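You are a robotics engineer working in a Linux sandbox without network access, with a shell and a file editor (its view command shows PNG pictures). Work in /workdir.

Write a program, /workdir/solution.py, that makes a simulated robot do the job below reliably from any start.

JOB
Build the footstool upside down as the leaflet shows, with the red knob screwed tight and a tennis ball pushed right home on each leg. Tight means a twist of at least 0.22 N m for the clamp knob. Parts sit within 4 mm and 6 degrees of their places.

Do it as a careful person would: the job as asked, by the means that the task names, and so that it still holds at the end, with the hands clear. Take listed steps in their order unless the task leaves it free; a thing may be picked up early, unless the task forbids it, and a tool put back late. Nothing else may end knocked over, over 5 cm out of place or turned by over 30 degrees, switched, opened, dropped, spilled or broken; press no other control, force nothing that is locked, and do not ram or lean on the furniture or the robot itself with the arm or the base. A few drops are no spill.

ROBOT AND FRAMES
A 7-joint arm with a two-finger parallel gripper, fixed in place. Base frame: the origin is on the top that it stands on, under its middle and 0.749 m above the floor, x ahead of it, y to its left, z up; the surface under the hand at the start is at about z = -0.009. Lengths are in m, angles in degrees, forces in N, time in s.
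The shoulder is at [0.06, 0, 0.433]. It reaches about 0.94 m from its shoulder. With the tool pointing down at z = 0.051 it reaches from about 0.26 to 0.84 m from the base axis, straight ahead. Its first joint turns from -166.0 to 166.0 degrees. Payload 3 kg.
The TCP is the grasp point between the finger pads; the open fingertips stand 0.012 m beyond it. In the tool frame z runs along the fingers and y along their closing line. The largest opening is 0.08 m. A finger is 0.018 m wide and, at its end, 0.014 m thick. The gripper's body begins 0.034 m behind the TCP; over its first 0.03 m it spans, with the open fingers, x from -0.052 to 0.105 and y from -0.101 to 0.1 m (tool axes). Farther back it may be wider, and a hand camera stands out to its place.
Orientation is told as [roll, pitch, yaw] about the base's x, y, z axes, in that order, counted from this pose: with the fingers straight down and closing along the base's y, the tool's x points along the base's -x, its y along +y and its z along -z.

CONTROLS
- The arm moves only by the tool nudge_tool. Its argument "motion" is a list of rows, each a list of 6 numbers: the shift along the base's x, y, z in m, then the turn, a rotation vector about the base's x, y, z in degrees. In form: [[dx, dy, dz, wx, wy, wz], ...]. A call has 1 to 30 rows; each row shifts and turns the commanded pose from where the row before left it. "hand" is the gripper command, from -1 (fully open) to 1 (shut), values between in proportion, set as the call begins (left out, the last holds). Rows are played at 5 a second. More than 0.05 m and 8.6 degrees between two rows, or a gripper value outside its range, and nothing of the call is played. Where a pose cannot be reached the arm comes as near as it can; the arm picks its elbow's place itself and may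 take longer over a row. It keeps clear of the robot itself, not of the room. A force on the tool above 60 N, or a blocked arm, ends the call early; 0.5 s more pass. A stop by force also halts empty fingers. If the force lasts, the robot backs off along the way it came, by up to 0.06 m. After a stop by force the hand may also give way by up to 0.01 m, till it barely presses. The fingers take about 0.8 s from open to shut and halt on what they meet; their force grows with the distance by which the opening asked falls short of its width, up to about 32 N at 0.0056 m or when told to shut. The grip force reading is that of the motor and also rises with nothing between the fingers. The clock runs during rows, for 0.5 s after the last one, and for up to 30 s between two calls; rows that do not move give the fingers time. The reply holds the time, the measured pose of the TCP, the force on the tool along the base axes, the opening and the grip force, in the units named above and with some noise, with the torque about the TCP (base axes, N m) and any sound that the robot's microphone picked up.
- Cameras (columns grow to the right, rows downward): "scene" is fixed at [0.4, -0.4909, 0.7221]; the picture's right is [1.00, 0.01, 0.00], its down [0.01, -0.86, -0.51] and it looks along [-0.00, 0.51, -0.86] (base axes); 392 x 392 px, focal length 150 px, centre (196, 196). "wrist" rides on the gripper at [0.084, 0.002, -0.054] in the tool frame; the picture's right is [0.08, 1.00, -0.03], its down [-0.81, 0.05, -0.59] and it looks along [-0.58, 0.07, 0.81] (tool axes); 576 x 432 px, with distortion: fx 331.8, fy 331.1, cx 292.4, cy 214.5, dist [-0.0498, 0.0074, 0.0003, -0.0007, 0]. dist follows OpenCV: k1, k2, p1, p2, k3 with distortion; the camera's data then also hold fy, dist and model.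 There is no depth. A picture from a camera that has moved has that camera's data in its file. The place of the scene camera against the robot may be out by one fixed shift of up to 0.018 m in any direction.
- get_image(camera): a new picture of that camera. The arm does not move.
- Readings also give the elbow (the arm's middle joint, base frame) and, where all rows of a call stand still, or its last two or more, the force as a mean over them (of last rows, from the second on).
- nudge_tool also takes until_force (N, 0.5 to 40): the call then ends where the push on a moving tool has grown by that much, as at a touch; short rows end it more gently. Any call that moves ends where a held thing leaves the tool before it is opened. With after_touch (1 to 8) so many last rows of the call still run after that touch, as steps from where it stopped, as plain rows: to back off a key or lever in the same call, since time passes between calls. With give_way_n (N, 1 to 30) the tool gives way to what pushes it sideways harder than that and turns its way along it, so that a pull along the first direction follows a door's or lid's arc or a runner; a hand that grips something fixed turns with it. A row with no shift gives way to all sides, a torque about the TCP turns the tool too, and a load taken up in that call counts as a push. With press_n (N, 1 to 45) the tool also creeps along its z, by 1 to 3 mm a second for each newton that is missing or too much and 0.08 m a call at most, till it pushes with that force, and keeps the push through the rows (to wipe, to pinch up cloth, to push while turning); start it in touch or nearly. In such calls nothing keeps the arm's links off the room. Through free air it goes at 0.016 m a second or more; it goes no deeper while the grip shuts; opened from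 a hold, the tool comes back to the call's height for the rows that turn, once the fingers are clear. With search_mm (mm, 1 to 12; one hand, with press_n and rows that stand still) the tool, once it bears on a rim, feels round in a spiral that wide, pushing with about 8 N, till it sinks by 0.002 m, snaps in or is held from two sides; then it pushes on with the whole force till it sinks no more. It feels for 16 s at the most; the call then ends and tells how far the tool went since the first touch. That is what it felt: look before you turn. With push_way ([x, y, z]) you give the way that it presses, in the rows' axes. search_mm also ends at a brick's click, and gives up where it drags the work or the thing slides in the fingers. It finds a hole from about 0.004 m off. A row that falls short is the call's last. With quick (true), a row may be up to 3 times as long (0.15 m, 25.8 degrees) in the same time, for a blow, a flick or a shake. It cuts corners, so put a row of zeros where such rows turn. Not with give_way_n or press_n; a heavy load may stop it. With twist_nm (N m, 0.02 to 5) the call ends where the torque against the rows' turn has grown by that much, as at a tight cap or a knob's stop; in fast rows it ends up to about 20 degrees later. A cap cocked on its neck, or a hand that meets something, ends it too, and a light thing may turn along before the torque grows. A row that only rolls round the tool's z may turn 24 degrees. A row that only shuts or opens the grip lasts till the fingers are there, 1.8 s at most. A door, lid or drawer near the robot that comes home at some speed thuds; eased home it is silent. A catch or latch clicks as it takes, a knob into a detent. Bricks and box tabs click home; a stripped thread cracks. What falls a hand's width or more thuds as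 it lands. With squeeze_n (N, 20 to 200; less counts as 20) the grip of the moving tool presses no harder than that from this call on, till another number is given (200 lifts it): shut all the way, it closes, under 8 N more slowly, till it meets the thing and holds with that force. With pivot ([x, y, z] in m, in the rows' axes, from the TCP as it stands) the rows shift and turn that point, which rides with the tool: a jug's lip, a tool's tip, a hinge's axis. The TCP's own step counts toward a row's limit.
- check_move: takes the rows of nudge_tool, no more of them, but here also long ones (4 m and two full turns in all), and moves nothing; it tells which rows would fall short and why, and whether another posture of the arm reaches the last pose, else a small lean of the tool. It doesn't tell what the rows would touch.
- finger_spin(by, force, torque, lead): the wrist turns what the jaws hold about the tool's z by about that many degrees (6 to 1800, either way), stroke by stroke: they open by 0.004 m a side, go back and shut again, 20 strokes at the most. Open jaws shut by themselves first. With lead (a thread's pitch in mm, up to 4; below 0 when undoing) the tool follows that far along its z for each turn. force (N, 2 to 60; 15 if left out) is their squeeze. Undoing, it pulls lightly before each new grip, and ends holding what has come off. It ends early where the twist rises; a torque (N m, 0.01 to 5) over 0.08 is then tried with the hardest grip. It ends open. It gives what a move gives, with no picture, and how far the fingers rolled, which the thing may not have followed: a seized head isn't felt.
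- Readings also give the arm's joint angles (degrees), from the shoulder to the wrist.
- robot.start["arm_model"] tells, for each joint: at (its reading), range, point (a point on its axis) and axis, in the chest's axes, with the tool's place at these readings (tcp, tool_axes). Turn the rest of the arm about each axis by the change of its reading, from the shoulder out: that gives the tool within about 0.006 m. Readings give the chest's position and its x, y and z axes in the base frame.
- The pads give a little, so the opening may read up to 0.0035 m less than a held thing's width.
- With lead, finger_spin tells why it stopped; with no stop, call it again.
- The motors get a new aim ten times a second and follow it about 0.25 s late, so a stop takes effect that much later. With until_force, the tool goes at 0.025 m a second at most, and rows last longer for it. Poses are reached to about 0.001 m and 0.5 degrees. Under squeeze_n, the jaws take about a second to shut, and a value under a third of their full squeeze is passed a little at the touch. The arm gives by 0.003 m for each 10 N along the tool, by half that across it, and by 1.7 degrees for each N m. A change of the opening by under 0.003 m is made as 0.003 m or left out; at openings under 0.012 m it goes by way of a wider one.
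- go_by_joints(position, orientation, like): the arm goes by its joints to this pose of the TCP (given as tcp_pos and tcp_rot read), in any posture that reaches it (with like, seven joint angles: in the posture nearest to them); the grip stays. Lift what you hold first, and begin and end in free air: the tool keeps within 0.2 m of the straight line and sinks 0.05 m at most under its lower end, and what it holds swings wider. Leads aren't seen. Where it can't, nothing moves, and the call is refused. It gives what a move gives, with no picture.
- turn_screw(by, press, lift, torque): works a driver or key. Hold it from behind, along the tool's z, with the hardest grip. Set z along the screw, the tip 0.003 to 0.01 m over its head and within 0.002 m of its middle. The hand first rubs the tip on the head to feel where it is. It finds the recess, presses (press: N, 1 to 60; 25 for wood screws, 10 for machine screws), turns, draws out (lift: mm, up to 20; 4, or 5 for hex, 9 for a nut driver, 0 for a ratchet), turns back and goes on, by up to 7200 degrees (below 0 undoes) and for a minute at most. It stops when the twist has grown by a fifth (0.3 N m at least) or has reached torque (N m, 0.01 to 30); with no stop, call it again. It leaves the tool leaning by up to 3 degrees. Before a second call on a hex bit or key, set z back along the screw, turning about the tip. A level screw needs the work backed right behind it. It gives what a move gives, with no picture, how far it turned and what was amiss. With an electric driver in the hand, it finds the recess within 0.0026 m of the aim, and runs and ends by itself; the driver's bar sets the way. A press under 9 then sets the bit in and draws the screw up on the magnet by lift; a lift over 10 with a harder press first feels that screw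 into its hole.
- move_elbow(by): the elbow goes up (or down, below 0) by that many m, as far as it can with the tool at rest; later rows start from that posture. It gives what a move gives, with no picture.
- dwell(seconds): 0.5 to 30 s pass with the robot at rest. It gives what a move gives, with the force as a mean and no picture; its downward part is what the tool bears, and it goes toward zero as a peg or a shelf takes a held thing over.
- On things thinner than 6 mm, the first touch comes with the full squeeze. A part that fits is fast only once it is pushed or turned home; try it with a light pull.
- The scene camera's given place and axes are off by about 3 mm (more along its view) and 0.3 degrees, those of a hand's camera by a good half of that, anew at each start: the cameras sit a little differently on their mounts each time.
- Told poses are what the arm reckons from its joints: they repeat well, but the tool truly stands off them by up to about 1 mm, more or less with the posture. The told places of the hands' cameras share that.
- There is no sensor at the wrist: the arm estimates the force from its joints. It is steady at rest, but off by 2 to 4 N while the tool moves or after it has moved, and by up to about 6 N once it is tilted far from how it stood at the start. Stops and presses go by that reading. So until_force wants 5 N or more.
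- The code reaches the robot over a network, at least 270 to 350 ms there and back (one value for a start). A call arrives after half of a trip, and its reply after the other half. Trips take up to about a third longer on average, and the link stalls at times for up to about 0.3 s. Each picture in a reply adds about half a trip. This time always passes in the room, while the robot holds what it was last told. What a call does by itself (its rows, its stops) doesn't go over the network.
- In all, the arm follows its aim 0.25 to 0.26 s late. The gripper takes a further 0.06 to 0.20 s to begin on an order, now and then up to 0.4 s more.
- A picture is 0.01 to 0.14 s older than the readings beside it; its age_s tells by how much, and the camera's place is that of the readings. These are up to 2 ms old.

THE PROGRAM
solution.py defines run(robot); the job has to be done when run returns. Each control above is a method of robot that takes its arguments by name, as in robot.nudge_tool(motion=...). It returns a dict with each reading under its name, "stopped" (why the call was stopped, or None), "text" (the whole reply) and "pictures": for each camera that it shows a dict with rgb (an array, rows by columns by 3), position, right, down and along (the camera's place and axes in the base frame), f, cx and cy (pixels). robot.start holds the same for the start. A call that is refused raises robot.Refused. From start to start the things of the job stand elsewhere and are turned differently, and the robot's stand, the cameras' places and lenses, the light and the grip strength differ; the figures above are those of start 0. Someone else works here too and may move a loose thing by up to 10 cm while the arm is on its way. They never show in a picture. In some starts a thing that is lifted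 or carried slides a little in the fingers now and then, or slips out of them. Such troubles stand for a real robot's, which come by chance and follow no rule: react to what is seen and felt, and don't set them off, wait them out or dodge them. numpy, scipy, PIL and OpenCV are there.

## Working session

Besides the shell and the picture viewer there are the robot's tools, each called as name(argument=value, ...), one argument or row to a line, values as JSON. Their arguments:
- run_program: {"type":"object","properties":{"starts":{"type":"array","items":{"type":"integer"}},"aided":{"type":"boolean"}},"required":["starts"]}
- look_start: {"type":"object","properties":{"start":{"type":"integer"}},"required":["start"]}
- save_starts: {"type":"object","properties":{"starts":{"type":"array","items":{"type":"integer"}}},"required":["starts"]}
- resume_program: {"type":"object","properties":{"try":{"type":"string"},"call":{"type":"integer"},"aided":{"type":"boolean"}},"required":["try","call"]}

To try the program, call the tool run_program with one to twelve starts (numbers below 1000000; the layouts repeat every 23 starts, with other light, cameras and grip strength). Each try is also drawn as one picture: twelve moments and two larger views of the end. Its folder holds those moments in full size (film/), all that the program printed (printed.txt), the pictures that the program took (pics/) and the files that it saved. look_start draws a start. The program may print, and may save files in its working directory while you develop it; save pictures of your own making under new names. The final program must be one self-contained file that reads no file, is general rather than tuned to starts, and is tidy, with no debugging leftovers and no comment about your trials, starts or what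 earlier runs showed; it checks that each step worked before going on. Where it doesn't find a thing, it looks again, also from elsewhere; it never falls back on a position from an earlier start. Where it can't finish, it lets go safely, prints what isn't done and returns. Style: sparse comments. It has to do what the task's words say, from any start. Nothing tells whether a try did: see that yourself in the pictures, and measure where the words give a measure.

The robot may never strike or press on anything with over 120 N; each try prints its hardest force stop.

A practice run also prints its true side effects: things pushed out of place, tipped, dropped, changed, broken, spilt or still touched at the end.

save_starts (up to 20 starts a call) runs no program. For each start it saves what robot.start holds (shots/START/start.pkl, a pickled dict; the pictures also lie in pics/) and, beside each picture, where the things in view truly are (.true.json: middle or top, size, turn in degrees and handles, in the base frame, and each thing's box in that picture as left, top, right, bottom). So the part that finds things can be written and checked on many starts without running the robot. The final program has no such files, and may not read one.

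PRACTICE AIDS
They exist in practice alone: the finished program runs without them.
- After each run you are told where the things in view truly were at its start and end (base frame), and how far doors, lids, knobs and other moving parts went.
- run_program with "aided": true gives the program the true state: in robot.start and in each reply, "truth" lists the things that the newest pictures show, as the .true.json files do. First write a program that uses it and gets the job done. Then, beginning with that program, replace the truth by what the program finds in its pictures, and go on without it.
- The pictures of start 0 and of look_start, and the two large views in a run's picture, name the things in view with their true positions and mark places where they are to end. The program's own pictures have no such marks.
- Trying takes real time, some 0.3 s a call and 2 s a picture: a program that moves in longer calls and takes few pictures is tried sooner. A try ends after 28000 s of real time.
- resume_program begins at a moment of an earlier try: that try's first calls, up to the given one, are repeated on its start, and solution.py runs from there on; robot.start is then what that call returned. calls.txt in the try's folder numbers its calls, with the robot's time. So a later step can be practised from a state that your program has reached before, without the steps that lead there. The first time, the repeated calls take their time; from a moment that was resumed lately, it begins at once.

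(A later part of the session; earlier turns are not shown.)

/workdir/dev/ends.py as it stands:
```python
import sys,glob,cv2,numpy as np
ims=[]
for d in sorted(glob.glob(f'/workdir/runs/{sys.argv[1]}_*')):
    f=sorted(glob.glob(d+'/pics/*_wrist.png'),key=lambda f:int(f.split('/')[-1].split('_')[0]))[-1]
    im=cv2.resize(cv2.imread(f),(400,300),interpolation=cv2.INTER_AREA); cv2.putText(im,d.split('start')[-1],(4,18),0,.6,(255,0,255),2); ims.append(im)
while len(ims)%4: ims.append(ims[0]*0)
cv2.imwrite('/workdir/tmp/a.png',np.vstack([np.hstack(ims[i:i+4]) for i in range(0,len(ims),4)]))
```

View /workdir/tmp/a.png

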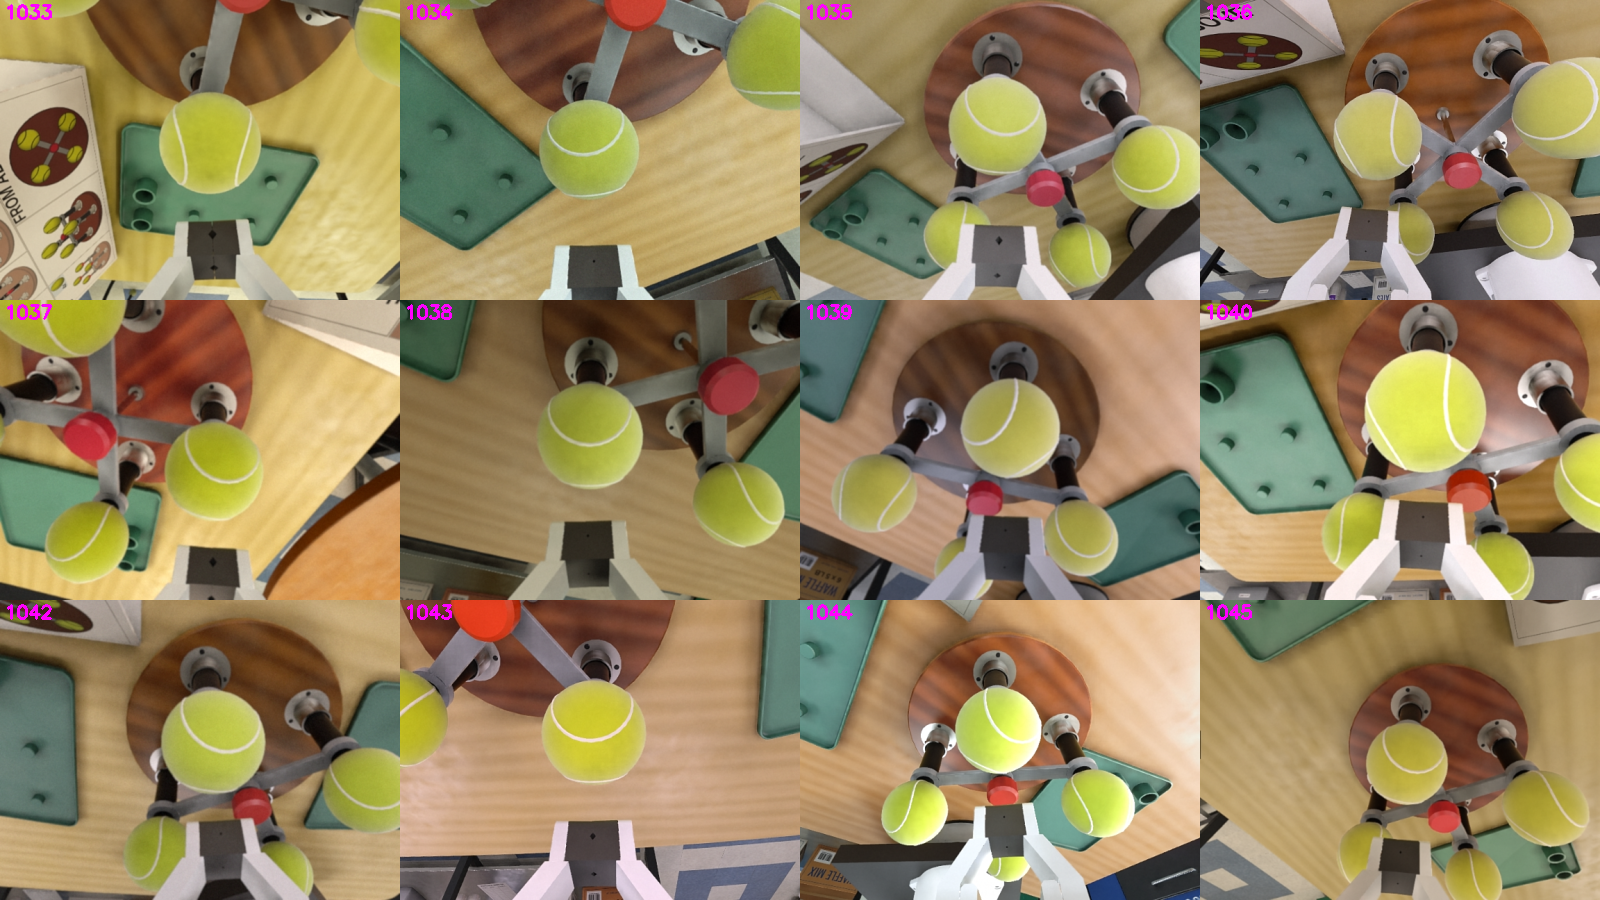

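run_program(
  starts=[1046,1047,1048,1072,1050,1051,1052,1053,1054,1055,1110],
)

```text
start 1046: the program ran to its end; ended at 960 s after 422 calls; force stops 0; side effects: none; picture: runs/083_start1046/film.png
truly, at the start (base frame, m): footstool leg middle [0.792, 0.113, 0.078], turned -64.0 degrees; footstool leg middle [0.267, -0.32, 0.078], turned 128.0 degrees; footstool leg middle [0.737, 0.07, 0.078], turned 91.0 degrees; footstool leg middle [0.217, -0.369, 0.078], turned 88.0 degrees; cross brace middle [0.173, -0.229, 0.007], turned 39.0 degrees; tennis ball middle [0.724, 0.168, 0.029], turned -8.0 degrees; tennis ball middle [0.646, 0.106, 0.029], turned 148.0 degrees; tennis ball middle [0.663, 0.246, 0.029], turned -106.0 degrees; tennis ball middle [0.584, 0.185, 0.029], turned -170.0 degrees; clamp knob middle [0.321, -0.257, 0.01], turned 42.0 degrees; tennis ball tray middle [0.676, 0.149, 0.009], turned -142.0 degrees
truly, at the end (base frame, m): footstool leg middle [0.511, -0.102, 0.098], turned -20.0 degrees; footstool leg middle [0.5, 0.027, 0.098], turned 132.0 degrees; footstool leg middle [0.381, -0.112, 0.098], turned -6.0 degrees; footstool leg middle [0.371, 0.017, 0.098], turned -168.0 degrees; cross brace middle [0.44, -0.043, 0.111], turned 94.0 degrees; tennis ball middle [0.511, -0.102, 0.153], turned -33.0 degrees; tennis ball middle [0.371, 0.017, 0.153], turned 172.0 degrees; tennis ball middle [0.381, -0.112, 0.153], turned -122.0 degrees; tennis ball middle [0.501, 0.027, 0.153], turned -156.0 degrees; clamp knob middle [0.441, -0.042, 0.131], turned -111.0 degrees; footstool seat middle [0.441, -0.042, 0.063], turned -176.0 degrees; footstool leaflet middle [0.832, -0.045, 0.125], turned -143.0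 degrees; tennis ball tray middle [0.676, 0.149, 0.009], turned -142.0 degrees; brace tray middle [0.198, -0.248, 0.009], turned -136.0 degrees
The knob is tight at 0.56 N m.
The footstool is built.

start 1047: the program ran to its end; ended at 1038 s after 447 calls; force stops 0; side effects: none; picture: runs/083_start1047/film.png
truly, at the start (base frame, m): footstool leg middle [0.693, 0.077, 0.081], turned -38.0 degrees; footstool leg middle [0.283, 0.637, 0.081], turned 144.0 degrees; footstool leg middle [0.652, 0.133, 0.081], turned -24.0 degrees; footstool leg middle [0.264, 0.704, 0.081], turned 159.0 degrees; cross brace middle [0.397, 0.657, 0.009], turned -77.0 degrees; tennis ball middle [0.749, 0.143, 0.032], turned -131.0 degrees; tennis ball middle [0.69, 0.223, 0.032], turned -162.0 degrees; tennis ball middle [0.83, 0.202, 0.032], turned 29.0 degrees; tennis ball middle [0.771, 0.282, 0.032], turned 126.0 degrees; clamp knob middle [0.291, 0.546, 0.013], turned -149.0 degrees; footstool leaflet middle [0.545, 0.02, 0.124], turned 128.0 degrees; tennis ball tray middle [0.732, 0.192, 0.012], turned 126.0 degrees
truly, at the end (base frame, m): footstool leg middle [0.474, 0.328, 0.101], turned 26.0 degrees; footstool leg middle [0.603, 0.317, 0.101], turned 110.0 degrees; footstool leg middle [0.485, 0.457, 0.101], turned 41.0 degrees; footstool leg middle [0.613, 0.446, 0.101], turned 95.0 degrees; cross brace middle [0.544, 0.387, 0.113], turned -95.0 degrees; tennis ball middle [0.474, 0.328, 0.155], turned -66.0 degrees; tennis ball middle [0.486, 0.457, 0.155], turned -150.0 degrees; tennis ball middle [0.613, 0.446, 0.155], turned 54.0 degrees; tennis ball middle [0.603, 0.317, 0.155], turned -179.0 degrees; clamp knob middle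 [0.544, 0.387, 0.133], turned -82.0 degrees; footstool seat middle [0.544, 0.387, 0.065], turned 85.0 degrees; tennis ball tray middle [0.732, 0.191, 0.012], turned 127.0 degrees; brace tray middle [0.378, 0.67, 0.012], turned 106.0 degrees
Setback: the leg slipped out of the fingers.
The knob is tight at 0.56 N m.
The footstool is built.

start 1048: the program ran to its end; ended at 1149 s after 573 calls; force stops 0; side effects: none; picture: runs/083_start1048/film.png
truly, at the start (base frame, m): footstool leg middle [0.82, 0.283, 0.075], turned -71.0 degrees; footstool leg middle [0.364, -0.158, 0.075], turned 174.0 degrees; footstool leg middle [0.773, 0.235, 0.075], turned -58.0 degrees; footstool leg middle [0.319, -0.209, 0.075], turned 52.0 degrees; cross brace middle [0.264, -0.069, 0.006], turned -139.0 degrees; tennis ball middle [0.749, 0.327, 0.028], turned -169.0 degrees; tennis ball middle [0.681, 0.259, 0.028], turned -88.0 degrees; tennis ball middle [0.681, 0.395, 0.028], turned 40.0 degrees; tennis ball middle [0.613, 0.327, 0.028], turned -179.0 degrees; clamp knob middle [0.397, -0.126, 0.009], turned -65.0 degrees; brace tray middle [0.292, -0.095, 0.008], turned -132.0 degrees; footstool seat middle [0.512, 0.081, 0.06], turned -151.0 degrees
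truly, at the end (base frame, m): footstool leg middle [0.596, 0.057, 0.094], turned -82.0 degrees; footstool leg middle [0.427, 0.107, 0.094], turned -147.0 degrees; footstool leg middle [0.487, -0.002, 0.094], turned -58.0 degrees; footstool leg middle [0.537, 0.167, 0.094], turned 161.0 degrees; cross brace middle [0.512, 0.083, 0.106], turned -151.0 degrees; tennis ball middle [0.596, 0.057, 0.147], turned -131.0 degrees; tennis ball middle [0.427, 0.107, 0.147], turned -137.0 degrees; tennis ball middle [0.487, -0.003, 0.147], turned 48.0 degrees; tennis ball middle [0.537, 0.167, 0.147], turned -160.0 degrees; clamp knob middle [0.512, 0.083, 0.125], turned -154.0 degrees; footstool seat middle [0.512, 0.083, 0.06], turned -151.0 degrees; footstool leaflet middle [0.883, 0.129, 0.119], turned -134.0 degrees; tennis ball tray middle [0.705, 0.303, 0.008], turned -135.0 degrees; brace tray middle [0.292, -0.095, 0.008], turned -132.0 degrees
The knob is tight at 0.31 N m.
The footstool is built.

start 1072: the program ran to its end; ended at 1058 s after 453 calls; force stops 0; side effects: none; picture: runs/083_start1072/film.png
truly, at the start (base frame, m): footstool leg middle [0.632, 0.093, 0.08], turned 123.0 degrees; footstool leg middle [0.15, -0.436, 0.08], turned 108.0 degrees; footstool leg middle [0.587, 0.044, 0.08], turned 148.0 degrees; footstool leg middle [0.093, -0.472, 0.08], turned 150.0 degrees; cross brace middle [0.085, -0.319, 0.011], turned -62.0 degrees; tennis ball middle [0.56, 0.134, 0.033], turned -111.0 degrees; tennis ball middle [0.494, 0.064, 0.033], turned 167.0 degrees; tennis ball middle [0.489, 0.199, 0.033], turned -56.0 degrees; tennis ball middle [0.424, 0.129, 0.033], turned -141.0 degrees; footstool seat middle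 [0.319, -0.097, 0.065], turned -152.0 degrees; footstool leaflet middle [0.7, -0.062, 0.132], turned -136.0 degrees
truly, at the end (base frame, m): footstool leg middle [0.424, -0.167, 0.099], turned 59.0 degrees; footstool leg middle [0.351, -0.066, 0.099], turned 104.0 degrees; footstool leg middle [0.323, -0.24, 0.099], turned 104.0 degrees; footstool leg middle [0.25, -0.139, 0.099], turned 176.0 degrees; cross brace middle [0.337, -0.153, 0.112], turned 36.0 degrees; tennis ball middle [0.424, -0.167, 0.152], turned -173.0 degrees; tennis ball middle [0.25, -0.139, 0.152], turned 113.0 degrees; tennis ball middle [0.323, -0.24, 0.152], turned -151.0 degrees; tennis ball middle [0.351, -0.066, 0.152], turned 33.0 degrees; clamp knob middle [0.337, -0.153, 0.13], turned -110.0 degrees; footstool seat middle [0.337, -0.153, 0.065], turned -144.0 degrees; footstool leaflet middle [0.7, -0.062, 0.132], turned -136.0 degrees; tennis ball tray middle [0.516, 0.11, 0.013], turned -133.0 degrees
The knob is tight at 0.33 N m.
The footstool is built.

start 1050: the program ran to its end; ended at 1069 s after 473 calls; force stops 0; side effects: none; picture: runs/083_start1050/film.png
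truly, at the start (base frame, m): footstool leg middle [0.624, 0.096, 0.081], turned -76.0 degrees; footstool leg middle [0.165, -0.416, 0.081], turned 30.0 degrees; footstool leg middle [0.578, 0.043, 0.081], turned -1.0 degrees; footstool leg middle [0.11, -0.46, 0.081], turned -173.0 degrees; cross brace middle [0.064, -0.308, 0.009], turned 132.0 degrees; tennis ball middle [0.548, 0.137, 0.032], turned -170.0 degrees; tennis ball middle [0.481, 0.063, 0.032], turned 143.0 degrees; tennis ball middle [0.473, 0.204, 0.032], turned 118.0 degrees; tennis ball middle [0.406, 0.129, 0.032], turned 121.0 degrees; clamp knob middle [0.227, -0.389, 0.012], turned 92.0 degrees; footstool seat middle [0.315, -0.117, 0.065], turned -136.0 degrees; brace tray middle [0.103, -0.338, 0.011], turned -141.0 degrees; footstool leaflet middle [0.686, -0.067, 0.123], turned -135.0 degrees
truly, at the end (base frame, m): footstool leg middle [0.422, -0.182, 0.101], turned -85.0 degrees; footstool leg middle [0.335, -0.085, 0.101], turned 112.0 degrees; footstool leg middle [0.325, -0.268, 0.101], turned -40.0 degrees; footstool leg middle [0.239, -0.172, 0.101], turned -131.0 degrees; cross brace middle [0.33, -0.176, 0.114], turned 132.0 degrees; tennis ball middle [0.422, -0.182, 0.156], turned -178.0 degrees; tennis ball middle [0.239, -0.172, 0.156], turned 65.0 degrees; tennis ball middle [0.325, -0.268, 0.156], turned -1.0 degrees; tennis ball middle [0.335, -0.085, 0.156], turned 99.0 degrees; clamp knob middle [0.33, -0.177, 0.133], turned 137.0 degrees; footstool seat middle [0.33, -0.177, 0.065], turned -138.0 degrees; footstool leaflet middle [0.686, -0.067, 0.123], turned -135.0 degrees; tennis ball tray middle [0.503, 0.11, 0.011], turned -132.0 degrees; brace tray middle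 [0.102, -0.338, 0.011], turned -141.0 degrees
The knob is tight at 0.47 N m.
The footstool is built.

start 1051: the program ran to its end; ended at 967 s after 437 calls; force stops 0; side effects: none; picture: runs/083_start1051/film.png
truly, at the start (base frame, m): footstool leg middle [0.749, -0.047, 0.076], turned -103.0 degrees; footstool leg middle [0.412, 0.588, 0.076], turned -90.0 degrees; footstool leg middle [0.695, 0.03, 0.076], turned -71.0 degrees; footstool leg middle [0.4, 0.655, 0.076], turned -35.0 degrees; cross brace middle [0.542, 0.604, 0.007], turned -178.0 degrees; tennis ball middle [0.81, 0.011, 0.029], turned 92.0 degrees; tennis ball middle [0.761, 0.094, 0.029], turned -36.0 degrees; tennis ball middle [0.9, -0.032, 0.026], turned -176.0 degrees; tennis ball middle [0.844, 0.143, 0.029], turned -179.0 degrees; clamp knob middle [0.409, 0.528, 0.01], turned 94.0 degrees; footstool leaflet middle [0.6, -0.088, 0.122], turned 121.0 degrees; footstool seat middle [0.639, 0.281, 0.061], turned 96.0 degrees; tennis ball tray middle [0.798, 0.06, 0.009], turned 120.0 degrees
truly, at the end (base frame, m): footstool leg middle [0.583, 0.212, 0.096], turned -107.0 degrees; footstool leg middle [0.57, 0.336, 0.096], turned -104.0 degrees; footstool leg middle [0.695, 0.35, 0.096], turned -65.0 degrees; footstool leg middle [0.708, 0.225, 0.096], turned -39.0 degrees; cross brace middle [0.639, 0.28, 0.108], turned 96.0 degrees; tennis ball middle [0.57, 0.336, 0.149], turned 168.0 degrees; tennis ball middle [0.695, 0.35, 0.149], turned 0.0 degrees; tennis ball middle [0.708, 0.225, 0.149], turned -152.0 degrees; tennis ball middle [0.583, 0.212, 0.149], turned -94.0 degrees; clamp knob middle [0.639, 0.281, 0.127], turned 45.0 degrees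; footstool seat middle [0.639, 0.281, 0.061], turned 96.0 degrees; tennis ball tray middle [0.797, 0.06, 0.009], turned 121.0 degrees; footstool leaflet middle [0.6, -0.088, 0.122], turned 121.0 degrees
The knob is tight at 0.37 N m.
The footstool is built.

start 1052: the program ran to its end; ended at 1041 s after 478 calls; force stops 0; side effects: none; picture: runs/083_start1052/film.png
truly, at the start (base frame, m): footstool leg middle [0.625, 0.353, 0.072], turned -125.0 degrees; footstool leg middle [0.017, 0.685, 0.072], turned -32.0 degrees; footstool leg middle [0.568, 0.387, 0.072], turned -33.0 degrees; footstool leg middle [-0.031, 0.73, 0.072], turned 95.0 degrees; cross brace middle [0.099, 0.771, 0.004], turned -40.0 degrees; tennis ball middle [0.65, 0.432, 0.026], turned 143.0 degrees; tennis ball middle [0.569, 0.481, 0.026], turned -92.0 degrees; tennis ball middle [0.699, 0.513, 0.026], turned -68.0 degrees; tennis ball middle [0.618, 0.562, 0.026], turned 147.0 degrees; clamp knob middle [0.048, 0.638, 0.008], turned -45.0 degrees; footstool seat middle [0.353, 0.611, 0.058], turned 124.0 degrees; footstool leaflet middle [0.491, 0.255, 0.119], turned 148.0 degrees
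truly, at the end (base frame, m): footstool leg middle [0.269, 0.63, 0.091], turned -71.0 degrees; footstool leg middle [0.337, 0.527, 0.091], turned -87.0 degrees; footstool leg middle [0.371, 0.697, 0.091], turned -39.0 degrees; footstool leg middle [0.439, 0.595, 0.091], turned 89.0 degrees; cross brace middle [0.354, 0.613, 0.103], turned -56.0 degrees; tennis ball middle [0.269, 0.63, 0.143], turned 148.0 degrees; tennis ball middle [0.371, 0.697, 0.143], turned -88.0 degrees; tennis ball middle [0.439, 0.596, 0.143], turned -54.0 degrees; tennis ball middle [0.336, 0.527, 0.143], turned -169.0 degrees; clamp knob middle [0.354, 0.612, 0.122], turned -140.0 degrees; footstool seat middle [0.354, 0.612, 0.058], turned 123.0 degrees; tennis ball tray middle [0.617, 0.468, 0.007], turned 149.0 degrees; footstool leaflet middle [0.491, 0.255, 0.119], turned 148.0 degrees
The knob is tight at 0.41 N m.
The footstool is built.

start 1053: the program ran to its end; ended at 1031 s after 426 calls; force stops 0; side effects: none; picture: runs/083_start1053/film.png
truly, at the start (base frame, m): footstool leg middle [0.82, 0.249, 0.074], turned -25.0 degrees; footstool leg middle [0.348, -0.242, 0.074], turned 33.0 degrees; footstool leg middle [0.772, 0.199, 0.074], turned 104.0 degrees; footstool leg middle [0.289, -0.277, 0.074], turned -3.0 degrees; cross brace middle [0.289, -0.126, 0.003], turned 25.0 degrees; tennis ball middle [0.746, 0.293, 0.026], turned -143.0 degrees; tennis ball middle [0.677, 0.222, 0.026], turned 127.0 degrees; tennis ball middle [0.676, 0.361, 0.026], turned 2.0 degrees; tennis ball middle [0.607, 0.291, 0.026], turned 151.0 degrees; clamp knob middle [0.399, -0.219, 0.006], turned 179.0 degrees; footstool seat middle [0.5, 0.047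, 0.059], turned 172.0 degrees; tennis ball tray middle [0.701, 0.268, 0.005], turned -134.0 degrees
truly, at the end (base frame, m): footstool leg middle [0.573, 0.102, 0.093], turned -33.0 degrees; footstool leg middle [0.428, -0.007, 0.094], turned 115.0 degrees; footstool leg middle [0.554, -0.025, 0.093], turned 96.0 degrees; footstool leg middle [0.446, 0.12, 0.093], turned 118.0 degrees; cross brace middle [0.499, 0.048, 0.106], turned 82.0 degrees; tennis ball middle [0.573, 0.102, 0.147], turned -111.0 degrees; tennis ball middle [0.428, -0.007, 0.148], turned 149.0 degrees; tennis ball middle [0.555, -0.025, 0.148], turned -83.0 degrees; tennis ball middle [0.446, 0.12, 0.147], turned 153.0 degrees; clamp knob middle [0.5, 0.048, 0.125], turned -64.0 degrees; footstool seat middle [0.5, 0.048, 0.059], turned 172.0 degrees; tennis ball tray middle [0.701, 0.268, 0.005], turned -134.0 degrees; footstool leaflet middle [0.886, 0.109, 0.114], turned -134.0 degrees
The knob is tight at 0.35 N m.
The footstool is built.

start 1054: the program ran to its end; ended at 1249 s after 577 calls; force stops 0; side effects: none; picture: runs/083_start1054/film.png
truly, at the start (base frame, m): footstool leg middle [0.786, 0.407, 0.072], turned -28.0 degrees; footstool leg middle [0.372, -0.121, 0.072], turned -172.0 degrees; footstool leg middle [0.748, 0.352, 0.072], turned 101.0 degrees; footstool leg middle [0.324, -0.168, 0.072], turned -68.0 degrees; cross brace middle [0.279, -0.025, 0.003], turned 44.0 degrees; tennis ball middle [0.708, 0.438, 0.025], turned -23.0 degrees; tennis ball middle [0.653, 0.359, 0.025], turned -150.0 degrees; tennis ball middle [0.629, 0.492, 0.025], turned -118.0 degrees; tennis ball middle [0.574, 0.413, 0.025], turned -148.0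 degrees; clamp knob middle [0.423, -0.095, 0.007], turned -172.0 degrees; footstool seat middle [0.504, 0.167, 0.057], turned -150.0 degrees; brace tray middle [0.305, -0.053, 0.006], turned -136.0 degrees
truly, at the end (base frame, m): footstool leg middle [0.58, 0.135, 0.091], turned -36.0 degrees; footstool leg middle [0.416, 0.2, 0.091], turned -179.0 degrees; footstool leg middle [0.465, 0.085, 0.091], turned 4.0 degrees; footstool leg middle [0.53, 0.249, 0.091], turned 44.0 degrees; cross brace middle [0.497, 0.167, 0.104], turned 114.0 degrees; tennis ball middle [0.58, 0.135, 0.144], turned 21.0 degrees; tennis ball middle [0.416, 0.2, 0.144], turned -127.0 degrees; tennis ball middle [0.465, 0.085, 0.144], turned -105.0 degrees; tennis ball middle [0.531, 0.249, 0.144], turned -129.0 degrees; clamp knob middle [0.498, 0.167, 0.122], turned 67.0 degrees; footstool seat middle [0.498, 0.167, 0.057], turned -157.0 degrees; footstool leaflet middle [0.876, 0.266, 0.119], turned -127.0 degrees; tennis ball tray middle [0.668, 0.406, 0.006], turned -124.0 degrees; brace tray middle [0.305, -0.052, 0.006], turned -136.0 degrees
Setback: the knob did not go on.
The knob is tight at 0.34 N m.
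The footstool is built.

start 1055: the program ran to its end; ended at 1050 s after 501 calls; force stops 0; side effects: none; picture: runs/083_start1055/film.png
truly, at the start (base frame, m): footstool leg middle [0.32, 0.535, 0.079], turned -68.0 degrees; footstool leg middle [0.42, -0.128, 0.079], turned 115.0 degrees; footstool leg middle [0.331, 0.467, 0.079], turned -85.0 degrees; footstool leg middle [0.438, -0.194, 0.079], turned -127.0 degrees; cross brace middle [0.299, -0.174, 0.008], turned -159.0 degrees; tennis ball middle [0.24, 0.502, 0.03], turned -150.0 degrees; tennis ball middle [0.256, 0.405, 0.03], turned 34.0 degrees; tennis ball middle [0.143, 0.486, 0.03], turned 1.0 degrees; tennis ball middle [0.159, 0.389, 0.03], turned 80.0 degrees; clamp knob middle [0.4, -0.052, 0.011], turned 63.0 degrees; footstool seat middle [0.29, 0.172, 0.063], turned -103.0 degrees; footstool leaflet middle [0.476, 0.508, 0.123], turned -80.0 degrees; brace tray middle [0.325, -0.155, 0.01], turned -74.0 degrees; tennis ball tray middle [0.233, 0.451, 0.01], turned -81.0 degrees
truly, at the end (base frame, m): footstool leg middle [0.418, 0.212, 0.098], turned -95.0 degrees; footstool leg middle [0.296, 0.248, 0.098], turned -123.0 degrees; footstool leg middle [0.382, 0.089, 0.098], turned -93.0 degrees; footstool leg middle [0.259, 0.126, 0.098], turned -64.0 degrees; cross brace middle [0.34, 0.169, 0.111], turned -106.0 degrees; tennis ball middle [0.418, 0.212, 0.152], turned 157.0 degrees; tennis ball middle [0.259, 0.126, 0.152], turned 77.0 degrees; tennis ball middle [0.382, 0.089, 0.152], turned -106.0 degrees; tennis ball middle [0.296, 0.248, 0.152], turned 87.0 degrees; clamp knob middle [0.339, 0.169, 0.13], turned 172.0 degrees; footstool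 seat middle [0.339, 0.169, 0.063], turned -107.0 degrees; footstool leaflet middle [0.476, 0.508, 0.123], turned -80.0 degrees; tennis ball tray middle [0.233, 0.452, 0.01], turned -81.0 degrees
The knob is tight at 0.40 N m.
The footstool is built.

start 1110: the program ran to its end; ended at 1237 s after 582 calls; force stops 0; side effects: none; picture: runs/083_start1110/film.png
truly, at the start (base frame, m): footstool leg middle [0.79, 0.207, 0.073], turned -20.0 degrees; footstool leg middle [0.09, 0.245, 0.073], turned 108.0 degrees; footstool leg middle [0.725, 0.206, 0.073], turned 135.0 degrees; footstool leg middle [0.061, 0.274, 0.073], turned 98.0 degrees; cross brace middle [0.179, 0.341, 0.006], turned -143.0 degrees; tennis ball middle [0.77, 0.285, 0.027], turned 9.0 degrees; tennis ball middle [0.678, 0.284, 0.027], turned 89.0 degrees; tennis ball middle [0.769, 0.378, 0.027], turned -175.0 degrees; tennis ball middle [0.676, 0.376, 0.027], turned 140.0 degrees; clamp knob middle [0.19, 0.207, 0.009], turned -42.0 degrees; footstool seat middle [0.457, 0.268, 0.059], turned -118.0 degrees; footstool leaflet middle [0.735, 0.049, 0.119], turned -176.0 degrees
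truly, at the end (base frame, m): footstool leg middle [0.537, 0.291, 0.091], turned -8.0 degrees; footstool leg middle [0.431, 0.349, 0.091], turned 19.0 degrees; footstool leg middle [0.479, 0.186, 0.091], turned 146.0 degrees; footstool leg middle [0.374, 0.243, 0.091], turned 11.0 degrees; cross brace middle [0.455, 0.267, 0.103], turned 151.0 degrees; tennis ball middle [0.479, 0.186, 0.142], turned 90.0 degrees; tennis ball middle [0.431, 0.349, 0.142], turned 150.0 degrees; tennis ball middle [0.537, 0.292, 0.142], turned -174.0 degrees; tennis ball middle [0.374, 0.243, 0.142], turned 69.0 degrees; clamp knob middle [0.455, 0.267, 0.121], turned -131.0 degrees; footstool seat middle [0.455, 0.267, 0.059], turned -119.0 degrees; tennis ball tray middle [0.724, 0.298, 0.009], turned -179.0 degrees; footstool leaflet middle [0.735, 0.049, 0.119], turned -176.0 degrees
The knob is tight at 0.40 N m.
The footstool is built.
```

```bash
cd /workdir; python3 dev/ends.py 083; cmp solution.py tmp/final_082.py && cmp solution.py runs/083_start1110/solution.py && echo same; cat runs/08[23]_*/printed.txt | grep -v "tight at" | sort | uniq -c; cat runs/08[23]_*/printed.txt | grep -o "0\.[0-9]*" | sort | sed -n '1p;$p'
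```

```text
same
      1 Setback: the ball slipped out of the fingers.
      1 Setback: the knob did not go on.
      1 Setback: the leg slipped out of the fingers.
      1 Setback: the leg was sliding out of the fingers.
     23 The footstool is built.
0.31
0.56
```

View /workdir/tmp/a.png

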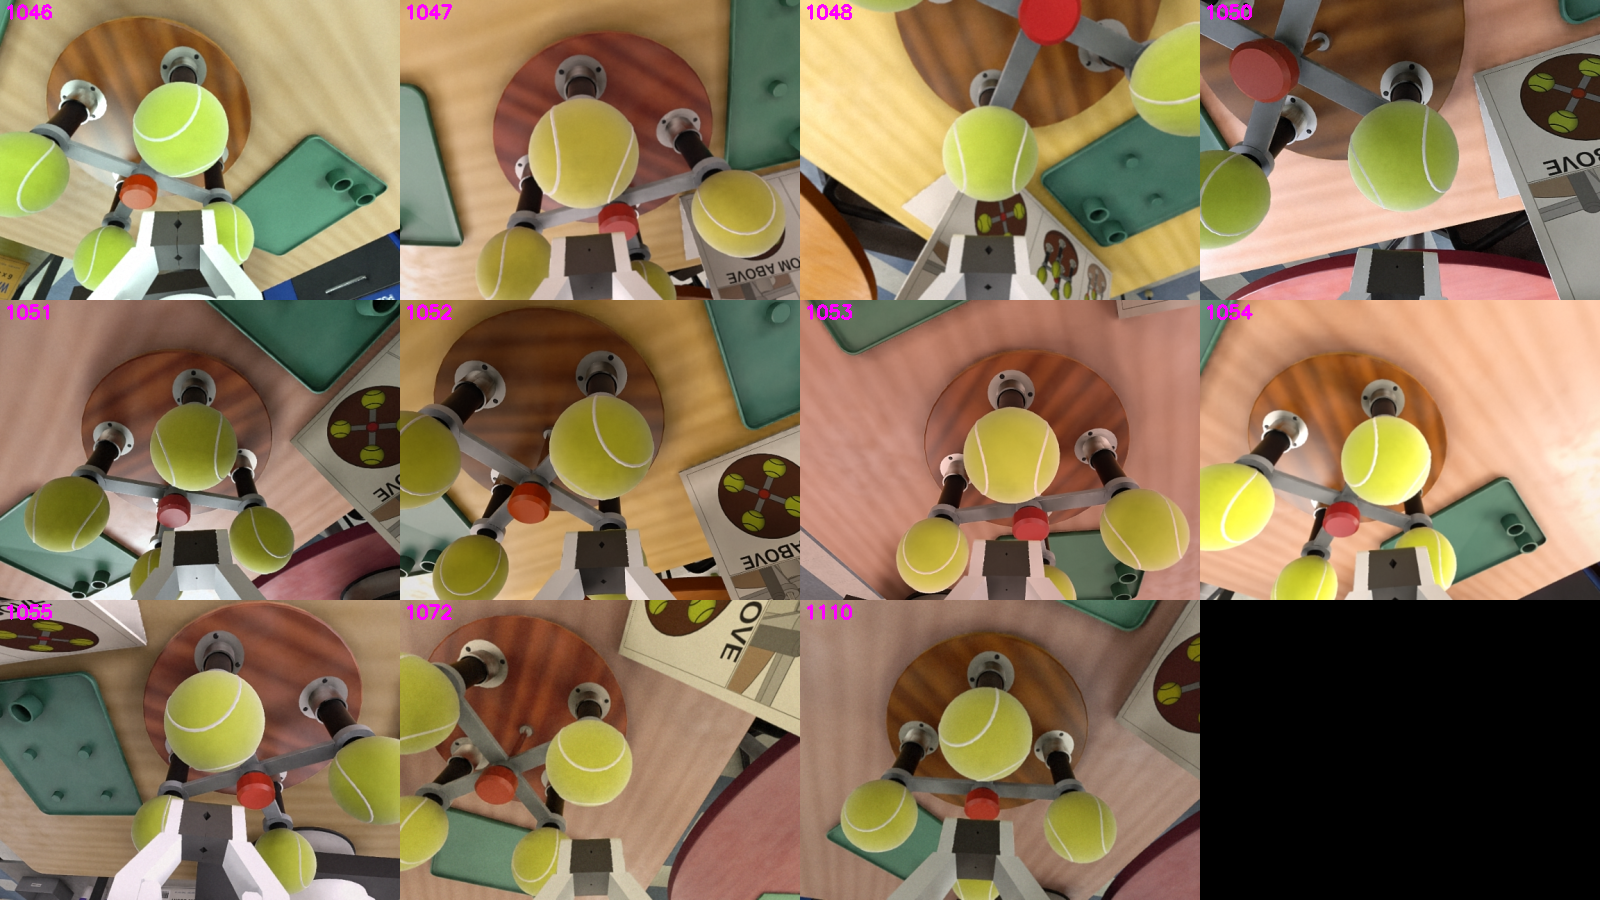

